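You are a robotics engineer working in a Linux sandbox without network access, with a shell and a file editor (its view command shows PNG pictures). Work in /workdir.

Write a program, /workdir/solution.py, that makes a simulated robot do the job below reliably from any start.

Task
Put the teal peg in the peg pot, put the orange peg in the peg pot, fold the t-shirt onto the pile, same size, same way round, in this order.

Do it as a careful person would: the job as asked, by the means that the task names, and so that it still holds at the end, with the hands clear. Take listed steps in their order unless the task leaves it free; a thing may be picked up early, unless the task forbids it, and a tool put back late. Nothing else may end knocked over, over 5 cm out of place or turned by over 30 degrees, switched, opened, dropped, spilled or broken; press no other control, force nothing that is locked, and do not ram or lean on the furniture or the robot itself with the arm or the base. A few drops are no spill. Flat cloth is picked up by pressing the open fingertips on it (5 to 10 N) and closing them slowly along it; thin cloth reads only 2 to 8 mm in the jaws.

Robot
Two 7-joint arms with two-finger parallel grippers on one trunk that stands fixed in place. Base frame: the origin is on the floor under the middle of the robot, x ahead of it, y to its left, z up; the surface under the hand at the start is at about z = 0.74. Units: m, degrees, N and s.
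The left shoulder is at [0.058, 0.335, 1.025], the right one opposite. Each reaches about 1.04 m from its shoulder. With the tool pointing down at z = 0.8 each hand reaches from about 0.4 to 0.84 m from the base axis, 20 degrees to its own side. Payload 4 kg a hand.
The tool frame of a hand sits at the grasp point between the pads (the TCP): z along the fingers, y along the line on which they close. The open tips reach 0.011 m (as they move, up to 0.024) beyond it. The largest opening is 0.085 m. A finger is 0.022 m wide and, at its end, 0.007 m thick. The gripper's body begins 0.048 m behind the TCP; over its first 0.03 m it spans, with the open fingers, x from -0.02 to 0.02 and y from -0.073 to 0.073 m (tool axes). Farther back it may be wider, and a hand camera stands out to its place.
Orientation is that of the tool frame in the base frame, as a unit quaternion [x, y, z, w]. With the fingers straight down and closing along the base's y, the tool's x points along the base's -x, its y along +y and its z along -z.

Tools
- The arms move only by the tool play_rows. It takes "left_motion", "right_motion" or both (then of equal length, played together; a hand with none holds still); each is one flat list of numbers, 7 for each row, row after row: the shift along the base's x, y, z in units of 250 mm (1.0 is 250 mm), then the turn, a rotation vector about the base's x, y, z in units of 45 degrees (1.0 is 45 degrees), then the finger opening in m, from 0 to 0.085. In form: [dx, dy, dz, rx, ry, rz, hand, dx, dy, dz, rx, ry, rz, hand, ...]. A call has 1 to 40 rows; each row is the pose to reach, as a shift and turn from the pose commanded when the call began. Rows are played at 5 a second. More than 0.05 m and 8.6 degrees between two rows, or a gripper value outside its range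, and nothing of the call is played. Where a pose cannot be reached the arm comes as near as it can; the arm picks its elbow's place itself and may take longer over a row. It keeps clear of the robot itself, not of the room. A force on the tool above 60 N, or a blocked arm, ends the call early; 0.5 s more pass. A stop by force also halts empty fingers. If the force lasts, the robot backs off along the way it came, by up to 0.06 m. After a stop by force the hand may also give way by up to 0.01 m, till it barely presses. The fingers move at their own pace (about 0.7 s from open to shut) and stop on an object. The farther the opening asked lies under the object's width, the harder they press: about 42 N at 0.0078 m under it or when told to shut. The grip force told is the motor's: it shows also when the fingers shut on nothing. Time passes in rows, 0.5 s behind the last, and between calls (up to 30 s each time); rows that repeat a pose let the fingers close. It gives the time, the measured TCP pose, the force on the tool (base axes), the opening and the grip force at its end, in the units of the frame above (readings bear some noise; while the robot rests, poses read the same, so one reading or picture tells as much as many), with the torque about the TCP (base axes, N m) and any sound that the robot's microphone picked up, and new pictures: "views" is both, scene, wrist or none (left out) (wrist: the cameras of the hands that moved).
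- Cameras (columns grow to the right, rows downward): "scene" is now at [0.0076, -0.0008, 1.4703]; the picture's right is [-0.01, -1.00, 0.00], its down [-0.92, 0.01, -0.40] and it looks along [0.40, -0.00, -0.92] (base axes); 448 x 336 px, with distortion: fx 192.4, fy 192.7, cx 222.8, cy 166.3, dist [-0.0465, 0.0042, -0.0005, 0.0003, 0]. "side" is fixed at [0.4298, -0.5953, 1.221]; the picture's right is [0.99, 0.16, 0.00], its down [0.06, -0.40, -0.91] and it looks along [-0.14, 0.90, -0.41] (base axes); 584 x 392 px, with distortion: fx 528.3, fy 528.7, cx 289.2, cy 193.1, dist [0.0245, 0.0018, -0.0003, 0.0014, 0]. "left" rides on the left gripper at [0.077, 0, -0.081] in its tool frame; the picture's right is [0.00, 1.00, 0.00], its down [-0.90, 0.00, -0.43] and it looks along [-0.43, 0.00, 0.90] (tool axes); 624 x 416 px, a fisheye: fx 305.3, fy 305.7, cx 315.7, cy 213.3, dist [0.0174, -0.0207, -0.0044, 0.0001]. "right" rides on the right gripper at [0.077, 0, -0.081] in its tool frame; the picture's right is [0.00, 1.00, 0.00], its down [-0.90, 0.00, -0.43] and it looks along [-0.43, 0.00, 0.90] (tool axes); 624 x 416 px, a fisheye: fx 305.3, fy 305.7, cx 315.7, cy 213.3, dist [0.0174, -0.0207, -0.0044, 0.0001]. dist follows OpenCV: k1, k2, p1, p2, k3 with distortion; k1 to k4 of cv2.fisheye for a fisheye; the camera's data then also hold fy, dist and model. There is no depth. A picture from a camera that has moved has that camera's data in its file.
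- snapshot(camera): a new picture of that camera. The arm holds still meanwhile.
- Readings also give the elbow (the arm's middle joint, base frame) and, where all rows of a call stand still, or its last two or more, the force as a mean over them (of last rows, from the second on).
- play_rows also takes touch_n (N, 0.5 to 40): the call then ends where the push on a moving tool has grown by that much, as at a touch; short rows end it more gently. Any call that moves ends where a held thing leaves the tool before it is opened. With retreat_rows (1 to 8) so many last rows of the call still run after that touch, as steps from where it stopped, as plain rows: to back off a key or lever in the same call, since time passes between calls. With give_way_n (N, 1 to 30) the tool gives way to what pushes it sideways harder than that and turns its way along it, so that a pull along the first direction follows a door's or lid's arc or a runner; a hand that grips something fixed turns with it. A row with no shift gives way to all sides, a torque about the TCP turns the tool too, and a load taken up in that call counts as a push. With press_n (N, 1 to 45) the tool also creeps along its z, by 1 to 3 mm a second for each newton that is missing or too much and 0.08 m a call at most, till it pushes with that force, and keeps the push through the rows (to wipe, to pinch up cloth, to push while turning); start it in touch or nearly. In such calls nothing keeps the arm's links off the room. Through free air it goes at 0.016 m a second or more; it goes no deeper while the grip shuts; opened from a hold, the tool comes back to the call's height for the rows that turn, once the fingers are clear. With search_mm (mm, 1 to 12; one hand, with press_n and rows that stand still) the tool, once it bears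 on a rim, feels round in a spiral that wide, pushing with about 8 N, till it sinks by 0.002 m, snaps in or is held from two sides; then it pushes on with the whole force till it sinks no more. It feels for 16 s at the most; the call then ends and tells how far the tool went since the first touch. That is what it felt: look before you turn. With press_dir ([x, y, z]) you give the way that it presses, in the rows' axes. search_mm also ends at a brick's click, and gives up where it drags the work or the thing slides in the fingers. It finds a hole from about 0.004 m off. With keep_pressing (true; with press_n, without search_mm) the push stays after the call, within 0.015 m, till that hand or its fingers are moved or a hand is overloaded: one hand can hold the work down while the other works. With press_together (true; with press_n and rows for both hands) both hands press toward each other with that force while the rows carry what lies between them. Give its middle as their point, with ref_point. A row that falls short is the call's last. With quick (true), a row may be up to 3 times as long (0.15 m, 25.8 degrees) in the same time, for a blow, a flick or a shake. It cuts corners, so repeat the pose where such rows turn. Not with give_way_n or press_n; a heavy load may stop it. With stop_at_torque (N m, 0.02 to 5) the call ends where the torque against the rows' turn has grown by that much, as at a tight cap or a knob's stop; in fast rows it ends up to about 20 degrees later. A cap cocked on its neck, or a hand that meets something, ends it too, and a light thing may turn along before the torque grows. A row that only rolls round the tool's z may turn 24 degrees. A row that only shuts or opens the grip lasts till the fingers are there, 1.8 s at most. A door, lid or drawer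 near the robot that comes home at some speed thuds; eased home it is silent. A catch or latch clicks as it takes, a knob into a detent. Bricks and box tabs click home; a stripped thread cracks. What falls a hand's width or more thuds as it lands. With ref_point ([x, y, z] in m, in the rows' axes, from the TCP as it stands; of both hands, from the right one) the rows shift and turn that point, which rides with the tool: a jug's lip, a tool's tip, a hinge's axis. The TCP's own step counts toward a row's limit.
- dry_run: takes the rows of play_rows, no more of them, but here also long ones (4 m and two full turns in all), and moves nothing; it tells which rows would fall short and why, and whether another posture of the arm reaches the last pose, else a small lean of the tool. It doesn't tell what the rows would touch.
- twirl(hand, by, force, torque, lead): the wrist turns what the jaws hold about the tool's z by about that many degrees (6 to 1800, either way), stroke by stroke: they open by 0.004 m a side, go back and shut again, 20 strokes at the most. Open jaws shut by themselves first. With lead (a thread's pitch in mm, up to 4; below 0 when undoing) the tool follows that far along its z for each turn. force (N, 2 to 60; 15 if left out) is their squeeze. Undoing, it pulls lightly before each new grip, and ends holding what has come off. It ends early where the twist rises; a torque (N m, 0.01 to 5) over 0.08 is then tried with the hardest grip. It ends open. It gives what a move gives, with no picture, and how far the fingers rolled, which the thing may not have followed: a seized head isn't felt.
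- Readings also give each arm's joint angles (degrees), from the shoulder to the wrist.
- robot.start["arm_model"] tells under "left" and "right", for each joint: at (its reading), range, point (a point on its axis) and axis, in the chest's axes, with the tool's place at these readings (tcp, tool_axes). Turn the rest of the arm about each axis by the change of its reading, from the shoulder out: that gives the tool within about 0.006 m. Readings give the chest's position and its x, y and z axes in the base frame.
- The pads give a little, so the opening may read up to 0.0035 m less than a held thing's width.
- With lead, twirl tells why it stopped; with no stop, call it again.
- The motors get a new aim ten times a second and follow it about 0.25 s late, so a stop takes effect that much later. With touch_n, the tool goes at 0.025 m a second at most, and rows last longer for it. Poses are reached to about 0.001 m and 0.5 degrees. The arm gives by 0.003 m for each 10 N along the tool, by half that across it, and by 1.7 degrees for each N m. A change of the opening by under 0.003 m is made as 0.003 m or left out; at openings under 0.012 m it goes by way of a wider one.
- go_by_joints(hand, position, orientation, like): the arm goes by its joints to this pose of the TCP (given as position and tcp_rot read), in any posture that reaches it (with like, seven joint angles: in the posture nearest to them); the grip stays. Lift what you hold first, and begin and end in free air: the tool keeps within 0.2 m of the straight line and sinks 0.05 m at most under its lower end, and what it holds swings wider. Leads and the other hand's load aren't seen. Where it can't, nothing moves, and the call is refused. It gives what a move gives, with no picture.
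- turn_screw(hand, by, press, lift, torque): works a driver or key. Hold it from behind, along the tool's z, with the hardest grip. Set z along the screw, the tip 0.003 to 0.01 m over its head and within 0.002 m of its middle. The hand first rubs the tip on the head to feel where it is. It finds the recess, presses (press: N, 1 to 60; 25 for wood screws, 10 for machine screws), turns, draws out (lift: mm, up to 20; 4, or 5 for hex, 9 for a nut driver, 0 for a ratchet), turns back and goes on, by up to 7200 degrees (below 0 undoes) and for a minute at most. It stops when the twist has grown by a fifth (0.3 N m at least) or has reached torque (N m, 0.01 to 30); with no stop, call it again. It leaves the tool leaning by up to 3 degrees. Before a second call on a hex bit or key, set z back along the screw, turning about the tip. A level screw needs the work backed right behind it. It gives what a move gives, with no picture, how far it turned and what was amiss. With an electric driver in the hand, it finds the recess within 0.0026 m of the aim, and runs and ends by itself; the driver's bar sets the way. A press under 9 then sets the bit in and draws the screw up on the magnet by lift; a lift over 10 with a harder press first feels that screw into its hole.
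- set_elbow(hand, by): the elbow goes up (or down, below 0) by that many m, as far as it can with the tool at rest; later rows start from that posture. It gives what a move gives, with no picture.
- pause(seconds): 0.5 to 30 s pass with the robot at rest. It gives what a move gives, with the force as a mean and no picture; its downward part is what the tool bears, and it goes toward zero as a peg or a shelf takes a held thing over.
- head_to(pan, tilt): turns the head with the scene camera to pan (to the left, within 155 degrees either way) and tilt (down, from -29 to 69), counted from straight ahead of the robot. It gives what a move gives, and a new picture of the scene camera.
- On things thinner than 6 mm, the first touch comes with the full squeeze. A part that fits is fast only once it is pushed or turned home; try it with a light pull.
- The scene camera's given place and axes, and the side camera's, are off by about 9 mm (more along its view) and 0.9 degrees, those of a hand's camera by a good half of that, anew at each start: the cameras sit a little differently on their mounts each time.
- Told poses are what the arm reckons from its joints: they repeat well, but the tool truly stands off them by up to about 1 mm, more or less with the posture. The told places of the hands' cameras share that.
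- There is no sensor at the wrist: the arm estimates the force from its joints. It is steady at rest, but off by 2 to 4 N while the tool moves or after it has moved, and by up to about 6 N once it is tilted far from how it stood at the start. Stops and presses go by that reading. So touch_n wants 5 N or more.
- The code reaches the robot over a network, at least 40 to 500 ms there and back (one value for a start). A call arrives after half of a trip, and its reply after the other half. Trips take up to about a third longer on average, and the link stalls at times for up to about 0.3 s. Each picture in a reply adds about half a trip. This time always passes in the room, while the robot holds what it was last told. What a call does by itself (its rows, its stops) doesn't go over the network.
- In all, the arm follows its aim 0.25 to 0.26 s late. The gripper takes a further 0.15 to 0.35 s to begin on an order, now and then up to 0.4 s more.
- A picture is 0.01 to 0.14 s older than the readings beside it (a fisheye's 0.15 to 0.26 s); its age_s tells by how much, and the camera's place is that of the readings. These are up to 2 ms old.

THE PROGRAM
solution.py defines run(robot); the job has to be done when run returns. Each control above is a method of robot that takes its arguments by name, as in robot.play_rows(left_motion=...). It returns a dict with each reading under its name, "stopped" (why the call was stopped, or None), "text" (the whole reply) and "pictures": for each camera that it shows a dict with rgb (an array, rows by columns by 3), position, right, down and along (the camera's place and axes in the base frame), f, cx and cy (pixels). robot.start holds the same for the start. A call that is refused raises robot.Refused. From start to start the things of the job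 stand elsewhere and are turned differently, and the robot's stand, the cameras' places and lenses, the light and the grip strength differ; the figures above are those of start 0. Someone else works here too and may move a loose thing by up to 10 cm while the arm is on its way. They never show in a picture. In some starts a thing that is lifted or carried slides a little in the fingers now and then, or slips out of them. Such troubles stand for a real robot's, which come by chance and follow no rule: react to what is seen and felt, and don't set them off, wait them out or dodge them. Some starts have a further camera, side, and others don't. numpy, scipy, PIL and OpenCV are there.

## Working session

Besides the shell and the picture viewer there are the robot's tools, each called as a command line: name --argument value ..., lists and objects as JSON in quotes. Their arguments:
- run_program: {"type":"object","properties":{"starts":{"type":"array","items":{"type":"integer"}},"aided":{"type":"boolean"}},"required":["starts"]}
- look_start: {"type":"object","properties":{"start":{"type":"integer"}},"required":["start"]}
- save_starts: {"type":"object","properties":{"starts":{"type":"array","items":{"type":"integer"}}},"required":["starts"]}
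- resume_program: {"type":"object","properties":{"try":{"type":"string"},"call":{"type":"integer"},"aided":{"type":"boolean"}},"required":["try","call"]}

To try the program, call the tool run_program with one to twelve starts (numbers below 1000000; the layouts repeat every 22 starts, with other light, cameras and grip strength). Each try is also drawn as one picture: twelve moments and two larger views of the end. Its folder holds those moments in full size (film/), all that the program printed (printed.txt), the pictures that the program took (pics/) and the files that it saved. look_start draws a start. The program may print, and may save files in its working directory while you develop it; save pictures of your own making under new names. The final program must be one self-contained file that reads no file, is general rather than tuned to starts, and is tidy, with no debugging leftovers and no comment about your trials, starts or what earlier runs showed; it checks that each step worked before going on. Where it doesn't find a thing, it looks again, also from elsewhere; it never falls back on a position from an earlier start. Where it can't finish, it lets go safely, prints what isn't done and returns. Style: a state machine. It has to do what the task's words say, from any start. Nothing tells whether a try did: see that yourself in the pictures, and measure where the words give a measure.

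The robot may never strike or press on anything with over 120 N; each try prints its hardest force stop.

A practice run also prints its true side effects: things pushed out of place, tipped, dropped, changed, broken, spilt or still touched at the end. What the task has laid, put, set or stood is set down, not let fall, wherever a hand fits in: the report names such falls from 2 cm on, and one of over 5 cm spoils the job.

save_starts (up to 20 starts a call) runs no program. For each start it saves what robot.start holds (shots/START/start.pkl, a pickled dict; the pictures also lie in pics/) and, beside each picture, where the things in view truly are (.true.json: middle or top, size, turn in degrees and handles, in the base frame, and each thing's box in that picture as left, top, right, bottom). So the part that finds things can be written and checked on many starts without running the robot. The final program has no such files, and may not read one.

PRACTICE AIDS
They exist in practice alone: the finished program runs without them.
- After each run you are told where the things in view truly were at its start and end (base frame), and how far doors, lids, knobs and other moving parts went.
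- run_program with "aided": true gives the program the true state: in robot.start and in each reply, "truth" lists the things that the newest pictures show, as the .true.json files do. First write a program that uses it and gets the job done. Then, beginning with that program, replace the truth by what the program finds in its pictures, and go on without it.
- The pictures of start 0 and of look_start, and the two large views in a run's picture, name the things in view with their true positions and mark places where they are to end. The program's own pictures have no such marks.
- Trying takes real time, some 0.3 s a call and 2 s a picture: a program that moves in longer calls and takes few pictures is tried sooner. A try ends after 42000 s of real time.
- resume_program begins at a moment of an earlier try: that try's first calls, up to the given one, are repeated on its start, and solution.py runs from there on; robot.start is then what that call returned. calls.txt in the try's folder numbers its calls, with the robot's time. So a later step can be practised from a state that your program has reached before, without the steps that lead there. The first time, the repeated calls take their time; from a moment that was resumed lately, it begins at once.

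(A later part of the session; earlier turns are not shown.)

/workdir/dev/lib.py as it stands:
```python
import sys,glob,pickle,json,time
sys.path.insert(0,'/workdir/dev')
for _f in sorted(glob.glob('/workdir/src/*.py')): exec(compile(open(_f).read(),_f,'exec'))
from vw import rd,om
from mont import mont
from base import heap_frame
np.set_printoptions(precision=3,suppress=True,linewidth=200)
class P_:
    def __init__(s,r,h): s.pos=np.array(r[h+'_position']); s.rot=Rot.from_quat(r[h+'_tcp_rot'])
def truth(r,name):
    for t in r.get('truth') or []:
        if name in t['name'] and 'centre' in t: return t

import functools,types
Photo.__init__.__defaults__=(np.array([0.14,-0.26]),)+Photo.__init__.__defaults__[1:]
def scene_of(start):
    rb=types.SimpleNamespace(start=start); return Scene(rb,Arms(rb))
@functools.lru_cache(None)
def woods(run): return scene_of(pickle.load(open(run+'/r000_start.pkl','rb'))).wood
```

run_program --starts '[285,286,287,288,289,290,291,292,293,294,295,296]'

```text
start 285: the program ran to its end; ended at 323 s after 110 calls; force stops 0; side effects: none; picture: runs/037_start285/film.png
truly, at the start (base frame, m): teal peg middle [0.519, 0.437, 0.748], turned -60.0 degrees; peg pot top [0.712, 0.611, 0.75], turned -83.0 degrees; orange peg middle [0.624, 0.519, 0.753], turned -47.0 degrees; yellow t-shirt middle [0.648, 0.234, 0.775], its own corners (two of the hem, then the upper outer ends) [[0.603, 0.224, 0.743], [0.644, 0.222, 0.741], [0.701, 0.167, 0.741], [0.618, 0.334, 0.741]], the middle of its top edge [0.7, 0.254, 0.746], 20% lying open; peg mat middle [0.647, 0.602, 0.743], turned -83.0 degrees; peg pot middle [0.712, 0.611, 0.766], turned -83.0 degrees; folded blue t-shirt middle [0.563, -0.138, 0.78],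 turned -61.0 degrees; folded green t-shirt middle [0.569, -0.133, 0.759], turned -64.0 degrees; clothes board middle [0.565, -0.131, 0.744], turned -62.0 degrees
truly, at the end (base frame, m): teal peg middle [0.712, 0.631, 0.758], turned -172.0 degrees; peg pot top [0.712, 0.611, 0.75], turned -83.0 degrees; orange peg middle [0.715, 0.592, 0.758], turned 6.0 degrees; yellow t-shirt middle [0.555, -0.128, 0.801], its own corners (two of the hem, then the upper outer ends) [[0.545, -0.031, 0.788], [0.583, 0.019, 0.782], [0.656, -0.2, 0.785], [0.551, -0.111, 0.803]], the middle of its top edge [0.644, -0.119, 0.795], 31% lying open; peg mat middle [0.647, 0.602, 0.743], turned -83.0 degrees
Not done: the t-shirt isn't folded neatly on the pile

start 286: the program ran to its end; ended at 311 s after 100 calls; force stops 0; side effects: none; picture: runs/037_start286/film.png
truly, at the start (base frame, m): teal peg middle [0.343, 0.136, 0.748], turned -1.0 degrees; peg pot top [0.522, 0.25, 0.75], turned -118.0 degrees; orange peg middle [0.369, 0.228, 0.752], turned -71.0 degrees; yellow t-shirt middle [0.351, -0.04, 0.775], its own corners (two of the hem, then the upper outer ends) [[0.305, -0.037, 0.743], [0.344, -0.051, 0.741], [0.383, -0.119, 0.741], [0.351, 0.065, 0.741]], the middle of its top edge [0.406, -0.036, 0.746], 21% lying open; peg pot middle [0.522, 0.25, 0.766], turned -118.0 degrees; peg mat middle [0.465, 0.281, 0.743], turned -118.0 degrees
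truly, at the end (base frame, m): teal peg middle [0.534, 0.267, 0.758], turned -29.0 degrees; peg pot top [0.522, 0.25, 0.75], turned -118.0 degrees; orange peg middle [0.513, 0.234, 0.758], turned -31.0 degrees; yellow t-shirt middle [0.367, -0.472, 0.804], its own corners (two of the hem, then the upper outer ends) [[0.429, -0.428, 0.797], [0.453, -0.47, 0.798], [0.35, -0.443, 0.799], [0.382, -0.476, 0.8]], the middle of its top edge [0.474, -0.438, 0.792], 26% lying open; folded blue t-shirt middle [0.377, -0.467, 0.78], turned -70.0 degrees; folded green t-shirt middle [0.385, -0.458, 0.759], turned -72.0 degrees; clothes board middle [0.38, -0.461, 0.744], turned -71.0 degrees; peg mat middle [0.465, 0.281, 0.743], turned -118.0 degrees; peg pot middle [0.522, 0.25, 0.766], turned -118.0 degrees

start 287: the program ran to its end; ended at 339 s after 101 calls; force stops 0; side effects: none; picture: runs/037_start287/film.png
truly, at the start (base frame, m): teal peg middle [0.398, 0.088, 0.753], turned -152.0 degrees; peg pot top [0.575, 0.172, 0.75], turned -68.0 degrees; orange peg middle [0.375, 0.255, 0.748], turned 132.0 degrees; yellow t-shirt middle [0.469, -0.026, 0.775], its own corners (two of the hem, then the upper outer ends) [[0.425, -0.04, 0.743], [0.466, -0.039, 0.741], [0.527, -0.088, 0.741], [0.429, 0.069, 0.747]], the middle of its top edge [0.519, -0.002, 0.747], 21% lying open; peg pot middle [0.575, 0.172, 0.766], turned -68.0 degrees; peg mat middle [0.515, 0.148, 0.743], turned -68.0 degrees
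truly, at the end (base frame, m): teal peg middle [0.573, 0.187, 0.758], turned -159.0 degrees; peg pot top [0.578, 0.17, 0.75], turned -69.0 degrees; orange peg middle [0.586, 0.149, 0.758], turned -158.0 degrees; yellow t-shirt middle [0.543, -0.473, 0.806], its own corners (two of the hem, then the upper outer ends) [[0.631, -0.447, 0.798], [0.638, -0.529, 0.796], [0.531, -0.442, 0.8], [0.538, -0.483, 0.8]], the middle of its top edge [0.651, -0.474, 0.792], 24% lying open; folded blue t-shirt middle [0.551, -0.474, 0.78], turned -91.0 degrees; folded green t-shirt middle [0.561, -0.472, 0.759], turned -93.0 degrees; clothes board middle [0.556, -0.469, 0.744], turned -92.0 degrees

start 288: the program ran to its end; ended at 328 s after 102 calls; force stops 0; side effects: none; picture: runs/037_start288/film.png
truly, at the start (base frame, m): teal peg middle [0.346, 0.082, 0.748], turned 167.0 degrees; peg pot top [0.616, 0.165, 0.75], turned -85.0 degrees; orange peg middle [0.478, 0.106, 0.754], turned -52.0 degrees; yellow t-shirt middle [0.473, -0.146, 0.775], its own corners (two of the hem, then the upper outer ends) [[0.427, -0.145, 0.743], [0.466, -0.157, 0.741], [0.507, -0.224, 0.741], [0.468, -0.042, 0.741]], the middle of its top edge [0.527, -0.139, 0.746], 20% lying open; peg mat middle [0.552, 0.159, 0.743], turned -85.0 degrees; peg pot middle [0.616, 0.165, 0.766], turned -85.0 degrees; folded blue t-shirt middle [0.499, -0.565, 0.78], turned -111.0 degrees; folded green t-shirt middle [0.508, -0.562, 0.759], turned -113.0 degrees
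truly, at the end (base frame, m): teal peg middle [0.616, 0.183, 0.758], turned -174.0 degrees; peg pot top [0.617, 0.165, 0.75], turned -85.0 degrees; orange peg middle [0.618, 0.144, 0.758], turned 3.0 degrees; yellow t-shirt middle [0.496, -0.557, 0.807], its own corners (two of the hem, then the upper outer ends) [[0.56, -0.55, 0.8], [0.559, -0.611, 0.795], [0.521, -0.535, 0.808], [0.467, -0.57, 0.812]], the middle of its top edge [0.597, -0.582, 0.792], 25% lying open; folded blue t-shirt middle [0.499, -0.565, 0.78], turned -111.0 degrees; folded green t-shirt middle [0.508, -0.562, 0.759], turned -113.0 degrees; clothes board middle [0.506, -0.563, 0.744], turned -112.0 degrees

start 289: the program ran to its end; ended at 304 s after 103 calls; force stops 0; side effects: none; picture: runs/037_start289/film.png
truly, at the start (base frame, m): teal peg middle [0.359, 0.001, 0.754], turned 110.0 degrees; peg pot top [0.52, 0.089, 0.75], turned -85.0 degrees; orange peg middle [0.418, 0.08, 0.754], turned -91.0 degrees; yellow t-shirt middle [0.365, -0.263, 0.775], its own corners (two of the hem, then the upper outer ends) [[0.319, -0.264, 0.743], [0.359, -0.275, 0.741], [0.404, -0.339, 0.741], [0.355, -0.159, 0.741]], the middle of its top edge [0.419, -0.254, 0.746], 20% lying open; peg pot middle [0.52, 0.089, 0.766], turned -85.0 degrees; peg mat middle [0.455, 0.083, 0.743], turned -85.0 degrees; folded blue t-shirt middle [0.35, -0.618, 0.78], turned -89.0 degrees; folded green t-shirt middle [0.36, -0.614, 0.759], turned -92.0 degrees; clothes board middle [0.355, -0.613, 0.744], turned -90.0 degrees
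truly, at the end (base frame, m): teal peg middle [0.517, 0.107, 0.758], turned -176.0 degrees; peg pot top [0.52, 0.089, 0.75], turned -85.0 degrees; orange peg middle [0.527, 0.07, 0.758], turned 5.0 degrees; yellow t-shirt middle [0.335, -0.62, 0.807], its own corners (two of the hem, then the upper outer ends) [[0.428, -0.586, 0.799], [0.435, -0.639, 0.792], [0.315, -0.67, 0.804], [0.337, -0.649, 0.817]], the middle of its top edge [0.441, -0.613, 0.797], 24% lying open; folded blue t-shirt middle [0.35, -0.618, 0.78], turned -89.0 degrees; folded green t-shirt middle [0.36, -0.614, 0.759], turned -92.0 degrees; clothes board middle [0.355, -0.613, 0.744], turned -90.0 degrees

start 290: the program ran to its end; ended at 324 s after 104 calls; force stops 0; side effects: none; picture: runs/037_start290/film.png
truly, at the start (base frame, m): teal peg middle [0.415, 0.17, 0.753], turned 37.0 degrees; peg pot top [0.614, 0.183, 0.75], turned -89.0 degrees; orange peg middle [0.512, 0.181, 0.754], turned -95.0 degrees; yellow t-shirt middle [0.531, -0.216, 0.775], its own corners (two of the hem, then the upper outer ends) [[0.485, -0.207, 0.743], [0.522, -0.226, 0.741], [0.552, -0.299, 0.741], [0.543, -0.112, 0.741]], the middle of its top edge [0.586, -0.219, 0.746], 20% lying open; peg mat middle [0.549, 0.182, 0.743], turned -89.0 degrees; peg pot middle [0.614, 0.183, 0.766], turned -89.0 degrees
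truly, at the end (base frame, m): teal peg middle [0.615, 0.203, 0.758], turned 1.0 degrees; peg pot top [0.614, 0.183, 0.75], turned -89.0 degrees; orange peg middle [0.615, 0.162, 0.758], turned 180.0 degrees; yellow t-shirt middle [0.49, -0.552, 0.806], its own corners (two of the hem, then the upper outer ends) [[0.572, -0.504, 0.805], [0.592, -0.56, 0.801], [0.472, -0.529, 0.809], [0.486, -0.561, 0.811]], the middle of its top edge [0.596, -0.516, 0.794], 25% lying open; folded blue t-shirt middle [0.5, -0.55, 0.78], turned -72.0 degrees; folded green t-shirt middle [0.508, -0.54, 0.759], turned -74.0 degrees; clothes board middle [0.503, -0.544, 0.744], turned -73.0 degrees

start 291: the program ran to its end; ended at 315 s after 101 calls; force stops 0; side effects: none; picture: runs/037_start291/film.png
truly, at the start (base frame, m): teal peg middle [0.309, 0.285, 0.748], turned -93.0 degrees; peg pot top [0.547, 0.261, 0.75], turned -101.0 degrees; orange peg middle [0.424, 0.214, 0.754], turned -83.0 degrees; yellow t-shirt middle [0.495, 0.035, 0.775], its own corners (two of the hem, then the upper outer ends) [[0.451, 0.047, 0.743], [0.486, 0.026, 0.741], [0.511, -0.049, 0.741], [0.515, 0.138, 0.741]], the middle of its top edge [0.55, 0.029, 0.746], 20% lying open; peg mat middle [0.483, 0.274, 0.743], turned -101.0 degrees; peg pot middle [0.547, 0.261, 0.766], turned -101.0 degrees
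truly, at the end (base frame, m): teal peg middle [0.551, 0.284, 0.758], turned 174.0 degrees; peg pot top [0.547, 0.262, 0.75], turned -101.0 degrees; orange peg middle [0.545, 0.242, 0.758], turned -11.0 degrees; yellow t-shirt middle [0.508, -0.377, 0.805], its own corners (two of the hem, then the upper outer ends) [[0.597, -0.318, 0.796], [0.601, -0.373, 0.8], [0.485, -0.36, 0.796], [0.521, -0.391, 0.809]], the middle of its top edge [0.615, -0.358, 0.797], 24% lying open; folded blue t-shirt middle [0.513, -0.375, 0.78], turned -75.0 degrees; folded green t-shirt middle [0.522, -0.363, 0.759], turned -78.0 degrees; clothes board middle [0.516, -0.37, 0.744], turned -77.0 degrees; peg mat middle [0.484, 0.275, 0.743], turned -101.0 degrees; peg pot middle [0.547, 0.262, 0.766], turned -101.0 degrees

start 292: the program ran to its end; ended at 299 s after 100 calls; force stops 0; side effects: none; picture: runs/037_start292/film.png
truly, at the start (base frame, m): teal peg middle [0.403, 0.175, 0.754], turned 16.0 degrees; peg pot top [0.51, 0.222, 0.75], turned -96.0 degrees; orange peg middle [0.261, 0.206, 0.748], turned 77.0 degrees; yellow t-shirt middle [0.442, -0.054, 0.775], its own corners (two of the hem, then the upper outer ends) [[0.398, -0.04, 0.743], [0.433, -0.062, 0.741], [0.454, -0.138, 0.741], [0.466, 0.048, 0.741]], the middle of its top edge [0.497, -0.062, 0.746], 21% lying open; peg pot middle [0.51, 0.222, 0.766], turned -96.0 degrees; peg mat middle [0.445, 0.228, 0.743], turned -96.0 degrees
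truly, at the end (base frame, m): teal peg middle [0.515, 0.243, 0.758], turned -5.0 degrees; peg pot top [0.51, 0.222, 0.75], turned -96.0 degrees; orange peg middle [0.511, 0.205, 0.758], turned -9.0 degrees; yellow t-shirt middle [0.499, -0.494, 0.808], its own corners (two of the hem, then the upper outer ends) [[0.581, -0.478, 0.792], [0.564, -0.556, 0.801], [0.5, -0.472, 0.811], [0.487, -0.506, 0.801]], the middle of its top edge [0.596, -0.526, 0.792], 24% lying open; folded blue t-shirt middle [0.508, -0.496, 0.78], turned -111.0 degrees; folded green t-shirt middle [0.517, -0.493, 0.759], turned -114.0 degrees; clothes board middle [0.514, -0.494, 0.744], turned -112.0 degrees; peg mat middle [0.445, 0.228, 0.743], turned -96.0 degrees

start 293: the program ran to its end; ended at 337 s after 109 calls; force stops 0; side effects: none; picture: runs/037_start293/film.png
truly, at the start (base frame, m): teal peg middle [0.393, 0.145, 0.752], turned 154.0 degrees; peg pot top [0.599, 0.167, 0.75], turned -86.0 degrees; orange peg middle [0.467, 0.083, 0.754], turned -76.0 degrees; yellow t-shirt middle [0.451, -0.126, 0.775], its own corners (two of the hem, then the upper outer ends) [[0.405, -0.124, 0.743], [0.445, -0.137, 0.741], [0.485, -0.205, 0.741], [0.449, -0.022, 0.741]], the middle of its top edge [0.506, -0.121, 0.746], 20% lying open; peg mat middle [0.534, 0.163, 0.743], turned -86.0 degrees; peg pot middle [0.599, 0.167, 0.766], turned -86.0 degrees
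truly, at the end (base frame, m): teal peg middle [0.6, 0.185, 0.758], turned -176.0 degrees; peg pot top [0.599, 0.167, 0.75], turned -86.0 degrees; orange peg middle [0.601, 0.146, 0.758], turned 3.0 degrees; yellow t-shirt middle [0.546, -0.561, 0.807], its own corners (two of the hem, then the upper outer ends) [[0.628, -0.576, 0.799], [0.608, -0.633, 0.796], [0.522, -0.588, 0.812], [0.547, -0.549, 0.814]], the middle of its top edge [0.645, -0.607, 0.792], 24% lying open; folded blue t-shirt middle [0.544, -0.568, 0.78], turned -116.0 degrees; folded green t-shirt middle [0.553, -0.563, 0.759], turned -118.0 degrees; clothes board middle [0.551, -0.566, 0.744], turned -117.0 degrees

start 294: the program ran to its end; ended at 348 s after 99 calls; force stops 0; side effects: none; picture: runs/037_start294/film.png
truly, at the start (base frame, m): teal peg middle [0.381, 0.177, 0.754], turned -6.0 degrees; peg pot top [0.544, 0.236, 0.75], turned -80.0 degrees; orange peg middle [0.443, 0.219, 0.754], turned -86.0 degrees; yellow t-shirt middle [0.416, -0.095, 0.775], its own corners (two of the hem, then the upper outer ends) [[0.372, -0.106, 0.743], [0.413, -0.108, 0.741], [0.471, -0.16, 0.741], [0.383, 0.004, 0.741]], the middle of its top edge [0.467, -0.074, 0.746], 21% lying open; peg pot middle [0.544, 0.236, 0.766], turned -80.0 degrees; peg mat middle [0.48, 0.225, 0.743], turned -80.0 degrees
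truly, at the end (base frame, m): teal peg middle [0.549, 0.251, 0.758], turned 12.0 degrees; peg pot top [0.553, 0.233, 0.75], turned -77.0 degrees; orange peg middle [0.56, 0.213, 0.758], turned -168.0 degrees; yellow t-shirt middle [0.541, -0.515, 0.805], its own corners (two of the hem, then the upper outer ends) [[0.63, -0.511, 0.797], [0.614, -0.56, 0.8], [0.543, -0.516, 0.796], [0.547, -0.549, 0.802]], the middle of its top edge [0.65, -0.542, 0.792], 25% lying open; folded blue t-shirt middle [0.552, -0.519, 0.78], turned -104.0 degrees; folded green t-shirt middle [0.561, -0.519, 0.759], turned -107.0 degrees; clothes board middle [0.558, -0.516, 0.744], turned -106.0 degrees

start 295: the program ran to its end; ended at 335 s after 102 calls; force stops 0; side effects: none; picture: runs/037_start295/film.png
truly, at the start (base frame, m): teal peg middle [0.589, 0.119, 0.754], turned -25.0 degrees; peg pot top [0.718, 0.106, 0.75], turned -87.0 degrees; orange peg middle [0.456, 0.129, 0.748], turned -166.0 degrees; yellow t-shirt middle [0.685, -0.176, 0.775], its own corners (two of the hem, then the upper outer ends) [[0.64, -0.189, 0.743], [0.682, -0.189, 0.741], [0.742, -0.239, 0.741], [0.648, -0.078, 0.741]], the middle of its top edge [0.735, -0.153, 0.746], 21% lying open; peg mat middle [0.653, 0.102, 0.743], turned -87.0 degrees
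truly, at the end (base frame, m): teal peg middle [0.717, 0.127, 0.758], turned 3.0 degrees; peg pot top [0.718, 0.106, 0.75], turned -87.0 degrees; orange peg middle [0.72, 0.086, 0.758], turned -178.0 degrees; yellow t-shirt middle [0.645, -0.539, 0.808], its own corners (two of the hem, then the upper outer ends) [[0.74, -0.517, 0.802], [0.733, -0.562, 0.806], [0.627, -0.52, 0.799], [0.68, -0.53, 0.816]], the middle of its top edge [0.74, -0.526, 0.8], 24% lying open; folded blue t-shirt middle [0.651, -0.544, 0.78], turned -82.0 degrees; folded green t-shirt middle [0.663, -0.533, 0.759], turned -84.0 degrees; clothes board middle [0.656, -0.539, 0.744], turned -83.0 degrees

start 296: the program ran to its end; ended at 296 s after 98 calls; force stops 0; side effects: none; picture: runs/037_start296/film.png
truly, at the start (base frame, m): teal peg middle [0.47, 0.166, 0.748], turned -97.0 degrees; peg pot top [0.722, 0.18, 0.75], turned -93.0 degrees; orange peg middle [0.6, 0.158, 0.754], turned -3.0 degrees; yellow t-shirt middle [0.631, -0.176, 0.775], its own corners (two of the hem, then the upper outer ends) [[0.589, -0.194, 0.743], [0.63, -0.189, 0.741], [0.695, -0.233, 0.741], [0.584, -0.083, 0.741]], the middle of its top edge [0.679, -0.148, 0.746], 21% lying open; peg mat middle [0.657, 0.184, 0.743], turned -93.0 degrees; peg pot middle [0.722, 0.18, 0.766], turned -93.0 degrees
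truly, at the end (base frame, m): teal peg middle [0.724, 0.2, 0.758], turned 175.0 degrees; peg pot top [0.722, 0.18, 0.75], turned -93.0 degrees; orange peg middle [0.724, 0.16, 0.758], turned -4.0 degrees; yellow t-shirt middle [0.585, -0.537, 0.806], its own corners (two of the hem, then the upper outer ends) [[0.644, -0.484, 0.798], [0.675, -0.531, 0.798], [0.581, -0.53, 0.803], [0.603, -0.526, 0.812]], the middle of its top edge [0.683, -0.48, 0.792], 26% lying open; folded blue t-shirt middle [0.592, -0.532, 0.78], turned -63.0 degrees; folded green t-shirt middle [0.599, -0.527, 0.759], turned -66.0 degrees; clothes board middle [0.595, -0.526, 0.744], turned -64.0 degrees
```

```bash
cd /workdir && python dev/ev.py 037 "range(285,297)" 4 && cp tmp/a.png tmp/e037.png && python dev/ev.py 037 "[285]" 4 all && cp tmp/a.png tmp/b285.png; python - <<'E'
L=[l.split() for l in open('runs/037_start285/calls.txt')]
t=[float(l[1]) for l in L]
print(' '.join(f"{l[0]}:{'' if l[3]=='play_rows' else l[3][:2]}{b-a:.1f}" for l,a,b in zip(L[1:],t,t[1:])))
E
```

```text
285 looks 6 pile [217, 179] size [228, 232] overhang back/collar [-2, 13] right/left [4, 49] fill 0.62
285 looks 6 pile [217, 179] size [233, 264] overhang back/collar [4, 12] right/left [39, 46] fill 0.63
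286 looks 6 pile [217, 179] size [225, 192] overhang back/collar [7, 1] right/left [5, 8] fill 0.87
287 looks 6 pile [216, 179] size [223, 192] overhang back/collar [-1, 8] right/left [6, 7] fill 0.83
288 looks 6 pile [218, 180] size [210, 203] overhang back/collar [-9, 1] right/left [5, 18] fill 0.84
289 looks 6 pile [217, 180] size [215, 188] overhang back/collar [3, -5] right/left [3, 4] fill 0.86
290 looks 6 pile [216, 179] size [225, 188] overhang back/collar [0, 9] right/left [5, 4] fill 0.87
291 looks 6 pile [218, 180] size [222, 183] overhang back/collar [-4, 9] right/left [0, 2] fill 0.87
292 looks 6 pile [218, 179] size [211, 188] overhang back/collar [-3, -4] right/left [0, 9] fill 0.88
293 looks 7 pile [217, 180] size [210, 190] overhang back/collar [-16, 9] right/left [-1, 11] fill 0.82
294 looks 6 pile [217, 179] size [225, 187] overhang back/collar [5, 3] right/left [2, 6] fill 0.87
295 looks 6 pile [218, 179] size [217, 195] overhang back/collar [-5, 4] right/left [5, 12] fill 0.7
296 looks 6 pile [217, 181] size [222, 184] overhang back/collar [-2, 7] right/left [5, -1] fill 0.88
2:go7.3 3:1.0 4:he1.4 5:5.2 6:3.7 7:3.6 8:3.8 9:3.2 10:2.3 11:3.7 12:1.8 13:1.2 14:1.1 15:3.6 16:3.0 17:1.2 18:1.2 19:1.6 20:2.1 21:2.6 22:1.8 23:1.2 24:1.3 25:2.2 26:3.0 27:1.2 28:1.2 29:1.6 30:1.8 31:3.1 32:5.9 33:1.2 34:5.8 35:4.1 36:3.9 37:1.4 38:1.2 39:2.5 40:7.2 41:1.0 42:1.4 43:3.1 44:3.7 45:3.2 46:6.2 47:6.5 48:1.0 49:5.8 50:4.7 51:4.4 52:2.2 53:5.6 54:2.6 55:5.3 56:1.0 57:2.2 58:2.2 59:1.0 60:2.4 61:0.8 62:3.8 63:0.9 64:2.2 65:3.8 66:2.7 67:2.2 68:4.7 69:go7.7 70:1.0 71:4.2 72:1.0 73:2.4 74:2.2 75:5.6 76:1.0 77:2.9 78:3.5 79:2.6 80:2.9 81:4.6 82:6.3 83:1.0 84:2.6 85:1.5 86:0.9 87:2.6 88:3.6 89:2.3 90:6.2 91:3.0 92:4.0 93:3.2 94:1.0 95:2.6 96:4.8 97:2.0 98:2.2 99:4.5 100:2.4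 101:1.9 102:0.9 103:2.6 104:2.2 105:2.3 106:3.0 107:go3.2 108:1.0 109:3.4 110:3.3
```

View /workdir/tmp/e037.png

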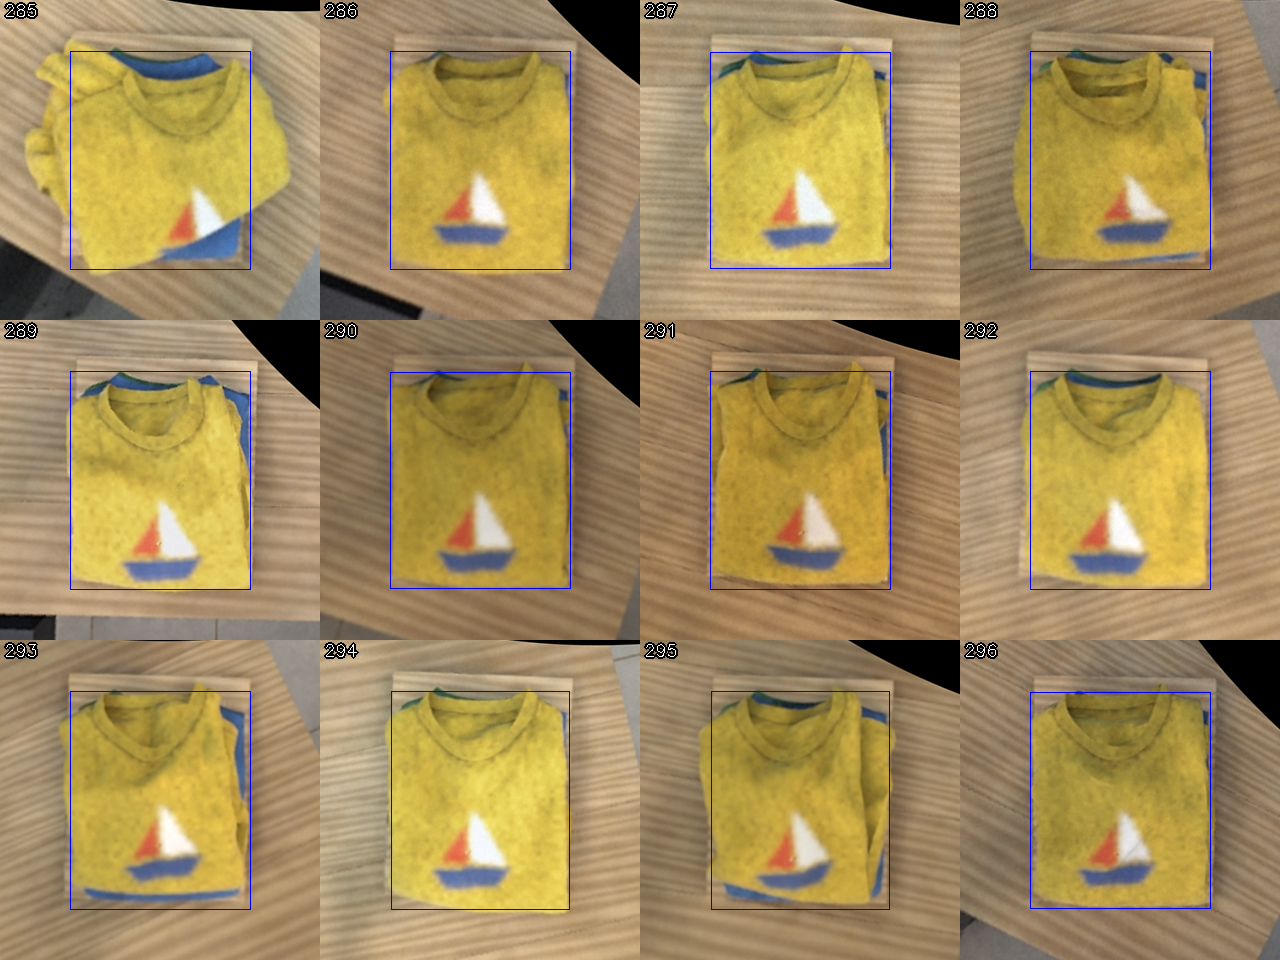

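View /workdir/tmp/b285.png

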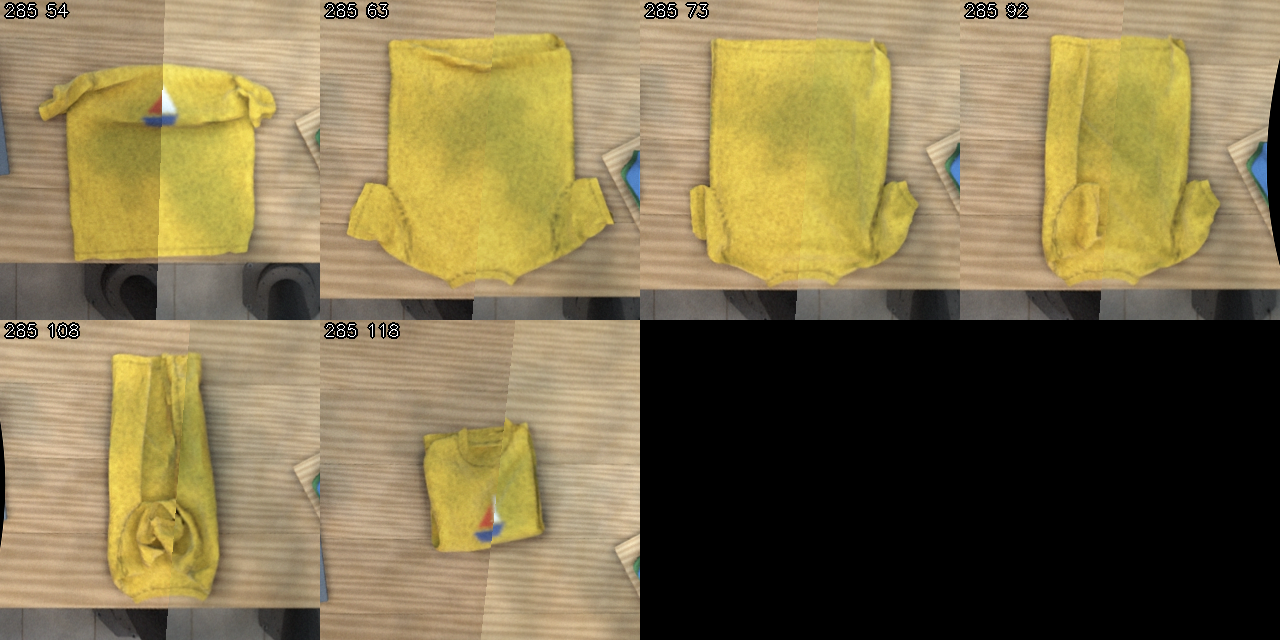

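```bash
cd /workdir && python dev/seq.py "[('037',285),('031',241),('037',295),('037',288)]" 2 && ls runs/037_start285/pics | grep png | tail -9 | tr '\n' ' '; ls runs/037_start285/film; sed -n 88,106p runs/037_start285/calls.txt; grep -h -A14 "== stack" runs/029_start461/log.txt runs/028_start417/log.txt runs/028_start395/log.txt | cut -c1-250
```

```text
092_right.png 108_left.png 108_right.png 118_left.png 118_right.png 121_right.png 130_right.png 137_right.png 140_left.png 00_0s.png
01_18s.png
02_37s.png
03_56s.png
04_74s.png
05_94s.png
06_133s.png
07_163s.png
08_196s.png
09_238s.png
10_288s.png
11_323s.png
88 260.8 s play_rows
89 263.1 s play_rows
90 269.3 s play_rows
91 272.3 s play_rows
92 276.3 s play_rows
93 279.5 s play_rows
94 280.5 s play_rows
95 283.1 s play_rows
96 287.9 s play_rows
97 289.9 s play_rows
98 292.1 s play_rows
99 296.6 s play_rows
100 299.0 s play_rows
101 300.9 s play_rows
102 301.8 s play_rows
103 304.4 s play_rows
104 306.6 s play_rows
105 308.9 s play_rows
106 311.9 s play_rows
== stack
98 [+4964] stack rest<make_way_for play_rows n10 t288.5  | l [0.349, 0.52, 1.06] F[1.0, 2.1, -0.3] w0.0832 j[-79, 11, -54, 97, 9, 77, -9]
99 [+4972] stack unwind<rest go_by_joints n0 t291.9  | l [0.35, 0.52, 1.06] F[0.3, 0.8, 0.2] w0.0832 j[-36, 6, -3, 98, 0, 76, 1] | r [0.652, 0.087, 1.009] F[-0.9, -0.8, -2.1] w0.0829 j[31, 51, -13, 37, 11, 76, -128]
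100 [+4983] stack look<close_in play_rows n17 t296.0  | r [0.546, -0.141, 1.065] F[-0.1, -0.9, -0.2] w0.0829 j[1, 35, -40, 63, 21, 89, -14]
      TRUE own [[0.821, 0.258, 0.747], [0.82, 0.224, 0.75], [0.731, 0.266, 0.75], [0.762, 0.205, 0.754]] neck [0.843, 0.25, 0.757] open 0.25 top 0.785 corners [[0.63, 0.324, 0.766], [0.643, 0.157, 0.755], [0.832, 0.17, 0.753], [0.822, 0.332, 0.751]]
    search pile {'origin': [0.5619, -0.1353], 'angle': 28.7} 0.218 0.181
101 [+5000] stack pinch<pinch play_rows n12 t299.5  | l [0.699, 0.324, 0.796] F[0.9, 0.6, -0.5] w0.0499 j[-7, 56, -7, 64, -4, 57, -17] | r [0.755, 0.167, 0.798] F[0.1, -1.1, -1.3] w0.0496 j[26, 75, -32, 33, 32, 47, -21]
102 [+5056] stack pinch<pinch play_rows n2 t301.4  | l [0.699, 0.324, 0.765] F[2.2, 0.8, 2.8] w0.0506 j[-7, 59, -7, 65, -5, 53, -16] | r [0.755, 0.168, 0.769] F[-1.0, 1.1, 1.2] w0.0496 j[27, 79, -32, 29, 31, 49, -19]
103 [+5172] stack pinch<pinch play_rows n10 t304.1  | l [0.708, 0.309, 0.767] F[1.0, 2.7, 12.2] w0.009 j[-15, 60, -15, 69, -11, 46, -8] | r [0.75, 0.185, 0.77] F[-0.8, -2.1, 6.4] w0.007 j[22, 81, -41, 30, 25, 45, -11]
    PINCH {'tag': 'stack', 'call': 101, 'hands': {'left': ([0.6999, 0.3199, 0.7415], 203.0, 0.05, 0.009), 'right': ([0.7629, 0.1751, 0.7464], 203.0, 0.05, 0.007)}}
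    SHORT 0.0 20 left
104 [+5347] stack carry<carry play_rows n21 t309.8  | l [0.506, -0.09, 0.931] F[2.6, -1.5, 0.5] w0.0067 j[51, 29, 10, 104, -22, 14, -70] | r [0.602, -0.184, 0.931] F[-0.2, -2.2, -1.5] w0.0064 j[-16, 66, -59, 47, 20, 96, 22]
105 [+5416] stack carry<carry play_rows n7 t311.9  | l [0.506, -0.09, 0.823] F[1.8, -1.3, 4.6] w0.007 j[40, 40, -4, 108, -24, -4, -64] | r [0.604, -0.184, 0.823] F[-1.6, -2.5, 3.3] w0.0067 j[-14, 75, -56, 46, 23, 92, 26]
106 [+5483] stack release<carry_over play_rows n6 t315.1  | l [0.462, -0.049, 0.88] F[1.0, -0.7, 2.0] w0.0301 j[41, 29, -2, 118, -25, -1, -64] | r [0.645, -0.226, 0.88] F[-1.0, -0.7, -4.1] w0.0294 j[-15, 72, -56, 37, 22, 98, 30]
== straighten
--
== stack
101 [+5295] stack rest<make_way_for play_rows n10 t330.4  | l [0.349, 0.52, 1.06] F[2.1, -1.5, 0.2] w0.0851 j[-78, 11, -53, 97, 8, 77, -8]
102 [+5304] stack unwind<rest go_by_joints n0 t333.6  | l [0.35, 0.52, 1.06] F[1.1, -0.9, -1.0] w0.0851 j[-32, 6, 1, 98, 0, 76, 1] | r [0.665, 0.092, 1.008] F[1.9, 1.0, 0.4] w0.0851 j[31, 54, -14, 31, 13, 80, -125]
103 [+5316] stack look<close_in play_rows n17 t337.7  | r [0.549, -0.144, 1.065] F[2.0, 0.9, -1.1] w0.0851 j[1, 35, -40, 61, 22, 91, -14]
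      TRUE own [[0.823, 0.254, 0.757], [0.821, 0.221, 0.749], [0.744, 0.215, 0.749], [0.715, 0.269, 0.749]] neck [0.81, 0.275, 0.776] open 0.24 top 0.792 corners [[0.629, 0.319, 0.758], [0.648, 0.156, 0.747], [0.826, 0.164, 0.751], [0.835, 0.334, 0.7
    search pile {'origin': [0.5627, -0.1379], 'angle': 29.8} 0.216 0.179
104 [+5332] stack pinch<pinch play_rows n12 t341.1  | l [0.706, 0.32, 0.795] F[1.9, 0.8, 1.3] w0.0499 j[-6, 57, -6, 63, -5, 57, -18] | r [0.764, 0.166, 0.798] F[2.9, 1.6, 0.4] w0.0506 j[27, 77, -33, 28, 31, 50, -18]
105 [+5376] stack pinch<pinch play_rows n2 t343.0  | l [0.707, 0.321, 0.766] F[0.5, -0.9, 3.3] w0.0499 j[-7, 59, -6, 64, -5, 54, -17] | r [0.764, 0.166, 0.768] F[-0.1, 0.2, 2.7] w0.0509 j[27, 79, -32, 29, 31, 47, -18]
106 [+5469] stack pinch<pinch play_rows n8 t345.8  | l [0.718, 0.304, 0.767] F[2.2, -0.4, 9.7] w0.0067 j[-15, 60, -15, 67, -11, 47, -8] | r [0.757, 0.186, 0.77] F[-1.7, 1.1, 8.2] w0.0045 j[22, 81, -42, 31, 25, 43, -9]
107 [+5544] stack pinch<pinch play_rows n4 t348.1  | r [0.762, 0.17, 0.783] F[1.6, 1.7, -0.9] w0.055 j[27, 78, -34, 29, 33, 48, -19]
108 [+5578] stack pinch<pinch play_rows n2 t349.1  | r [0.762, 0.171, 0.768] F[2.5, 1.8, 0.8] w0.055 j[27, 80, -34, 28, 33, 48, -19]
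109 [+5660] stack pinch<pinch play_rows n8 t351.4  | r [0.757, 0.191, 0.77] F[2.2, 0.4, 9.3] w0.0064 j[22, 82, -43, 30, 27, 43, -10]
    PINCH {'tag': 'stack', 'call': 104, 'hands': {'left': ([0.7083, 0.3169, 0.7415], 203.6, 0.05, 0.0067), 'right': ([0.7706, 0.1779, 0.7467], 203.6, 0.055, 0.0064)}}
    SHORT 0.0 20 left
110 [+5835] stack carry<carry play_rows n21 t356.4  | l [0.511, -0.093, 0.931] F[3.6, -0.7, 1.6] w0.0064 j[52, 29, 12, 103, -21, 14, -71] | r [0.604, -0.179, 0.931] F[1.5, 3.0, -0.8] w0.0048 j[-14, 66, -58, 45, 19, 98, 23]
--
== stack
91 [+4978] stack rest<make_way_for play_rows n10 t300.2  | l [0.35, 0.519, 1.059] F[0.5, -1.2, -0.9] w0.0852 j[-75, 9, -48, 97, 7, 76, -6]
92 [+4985] stack unwind<rest go_by_joints n0 t303.3  | l [0.35, 0.52, 1.06] F[3.7, 0.3, -0.3] w0.0852 j[-35, 6, -2, 98, 0, 76, 1] | r [0.641, 0.052, 1.013] F[0.5, -0.8, 1.7] w0.0852 j[28, 50, -16, 38, 14, 81, -130]
93 [+4999] stack look<close_in play_rows n17 t307.4  | r [0.549, -0.141, 1.065] F[1.2, 2.2, 0.2] w0.0852 j[1, 35, -42, 62, 22, 90, -14]
      TRUE own [[0.783, 0.224, 0.755], [0.798, 0.171, 0.752], [0.682, 0.21, 0.747], [0.717, 0.189, 0.77]] neck [0.653, 0.246, 0.763] open 0.22 top 0.817 corners [[0.609, 0.291, 0.754], [0.601, 0.141, 0.75], [0.795, 0.13, 0.742], [0.789, 0.296, 0.753]
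    search pile {'origin': [0.5642, -0.1358], 'angle': 30.6} 0.218 0.178
94 [+5024] stack pinch<pinch play_rows n12 t310.8  | l [0.682, 0.286, 0.795] F[-0.5, 1.1, -1.4] w0.0504 j[-5, 55, -8, 69, -4, 54, -16] | r [0.728, 0.136, 0.798] F[1.5, 0.4, 0.6] w0.05 j[26, 76, -36, 29, 33, 60, -22]
95 [+5066] stack pinch<pinch play_rows n2 t311.9  | l [0.682, 0.286, 0.767] F[-0.6, 0.6, 2.0] w0.0504 j[-5, 57, -8, 70, -4, 51, -16] | r [0.727, 0.136, 0.768] F[0.5, 2.2, 3.8] w0.05 j[26, 78, -35, 30, 33, 58, -23]
96 [+5174] stack pinch<pinch play_rows n8 t314.2  | l [0.691, 0.27, 0.769] F[-2.4, 4.7, 11.7] w0.0064 j[-14, 58, -17, 73, -10, 44, -7] | r [0.722, 0.155, 0.768] F[-0.5, -1.8, 6.4] w0.0036 j[20, 79, -43, 35, 27, 50, -17]
97 [+5251] stack pinch<pinch play_rows n4 t315.8  | r [0.725, 0.14, 0.784] F[-0.2, 0.0, 0.1] w0.0552 j[26, 76, -35, 29, 32, 59, -22]
98 [+5293] stack pinch<pinch play_rows n2 t316.9  | r [0.725, 0.14, 0.768] F[-0.2, 2.3, 3.0] w0.0552 j[26, 78, -34, 30, 32, 58, -22]
99 [+5388] stack pinch<pinch play_rows n8 t319.2  | r [0.72, 0.162, 0.768] F[2.6, -1.5, 8.8] w0.004 j[21, 79, -42, 34, 26, 51, -17]
100 [+5444] stack pinch<pinch play_rows n4 t320.7  | r [0.724, 0.146, 0.783] F[0.9, 0.0, 0.9] w0.0608 j[27, 77, -34, 28, 31, 59, -23]
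101 [+5486] stack pinch<pinch play_rows n2 t321.8  | r [0.724, 0.145, 0.768] F[-0.5, 0.2, 3.8] w0.0608 j[27, 78, -34, 29, 31, 58, -23]
102 [+5597] stack pinch<pinch play_rows n9 t324.3  | r [0.718, 0.168, 0.768] F[1.3, -1.9, 8.9] w0.0044 j[22, 79, -41, 32, 26, 51, -17]
```

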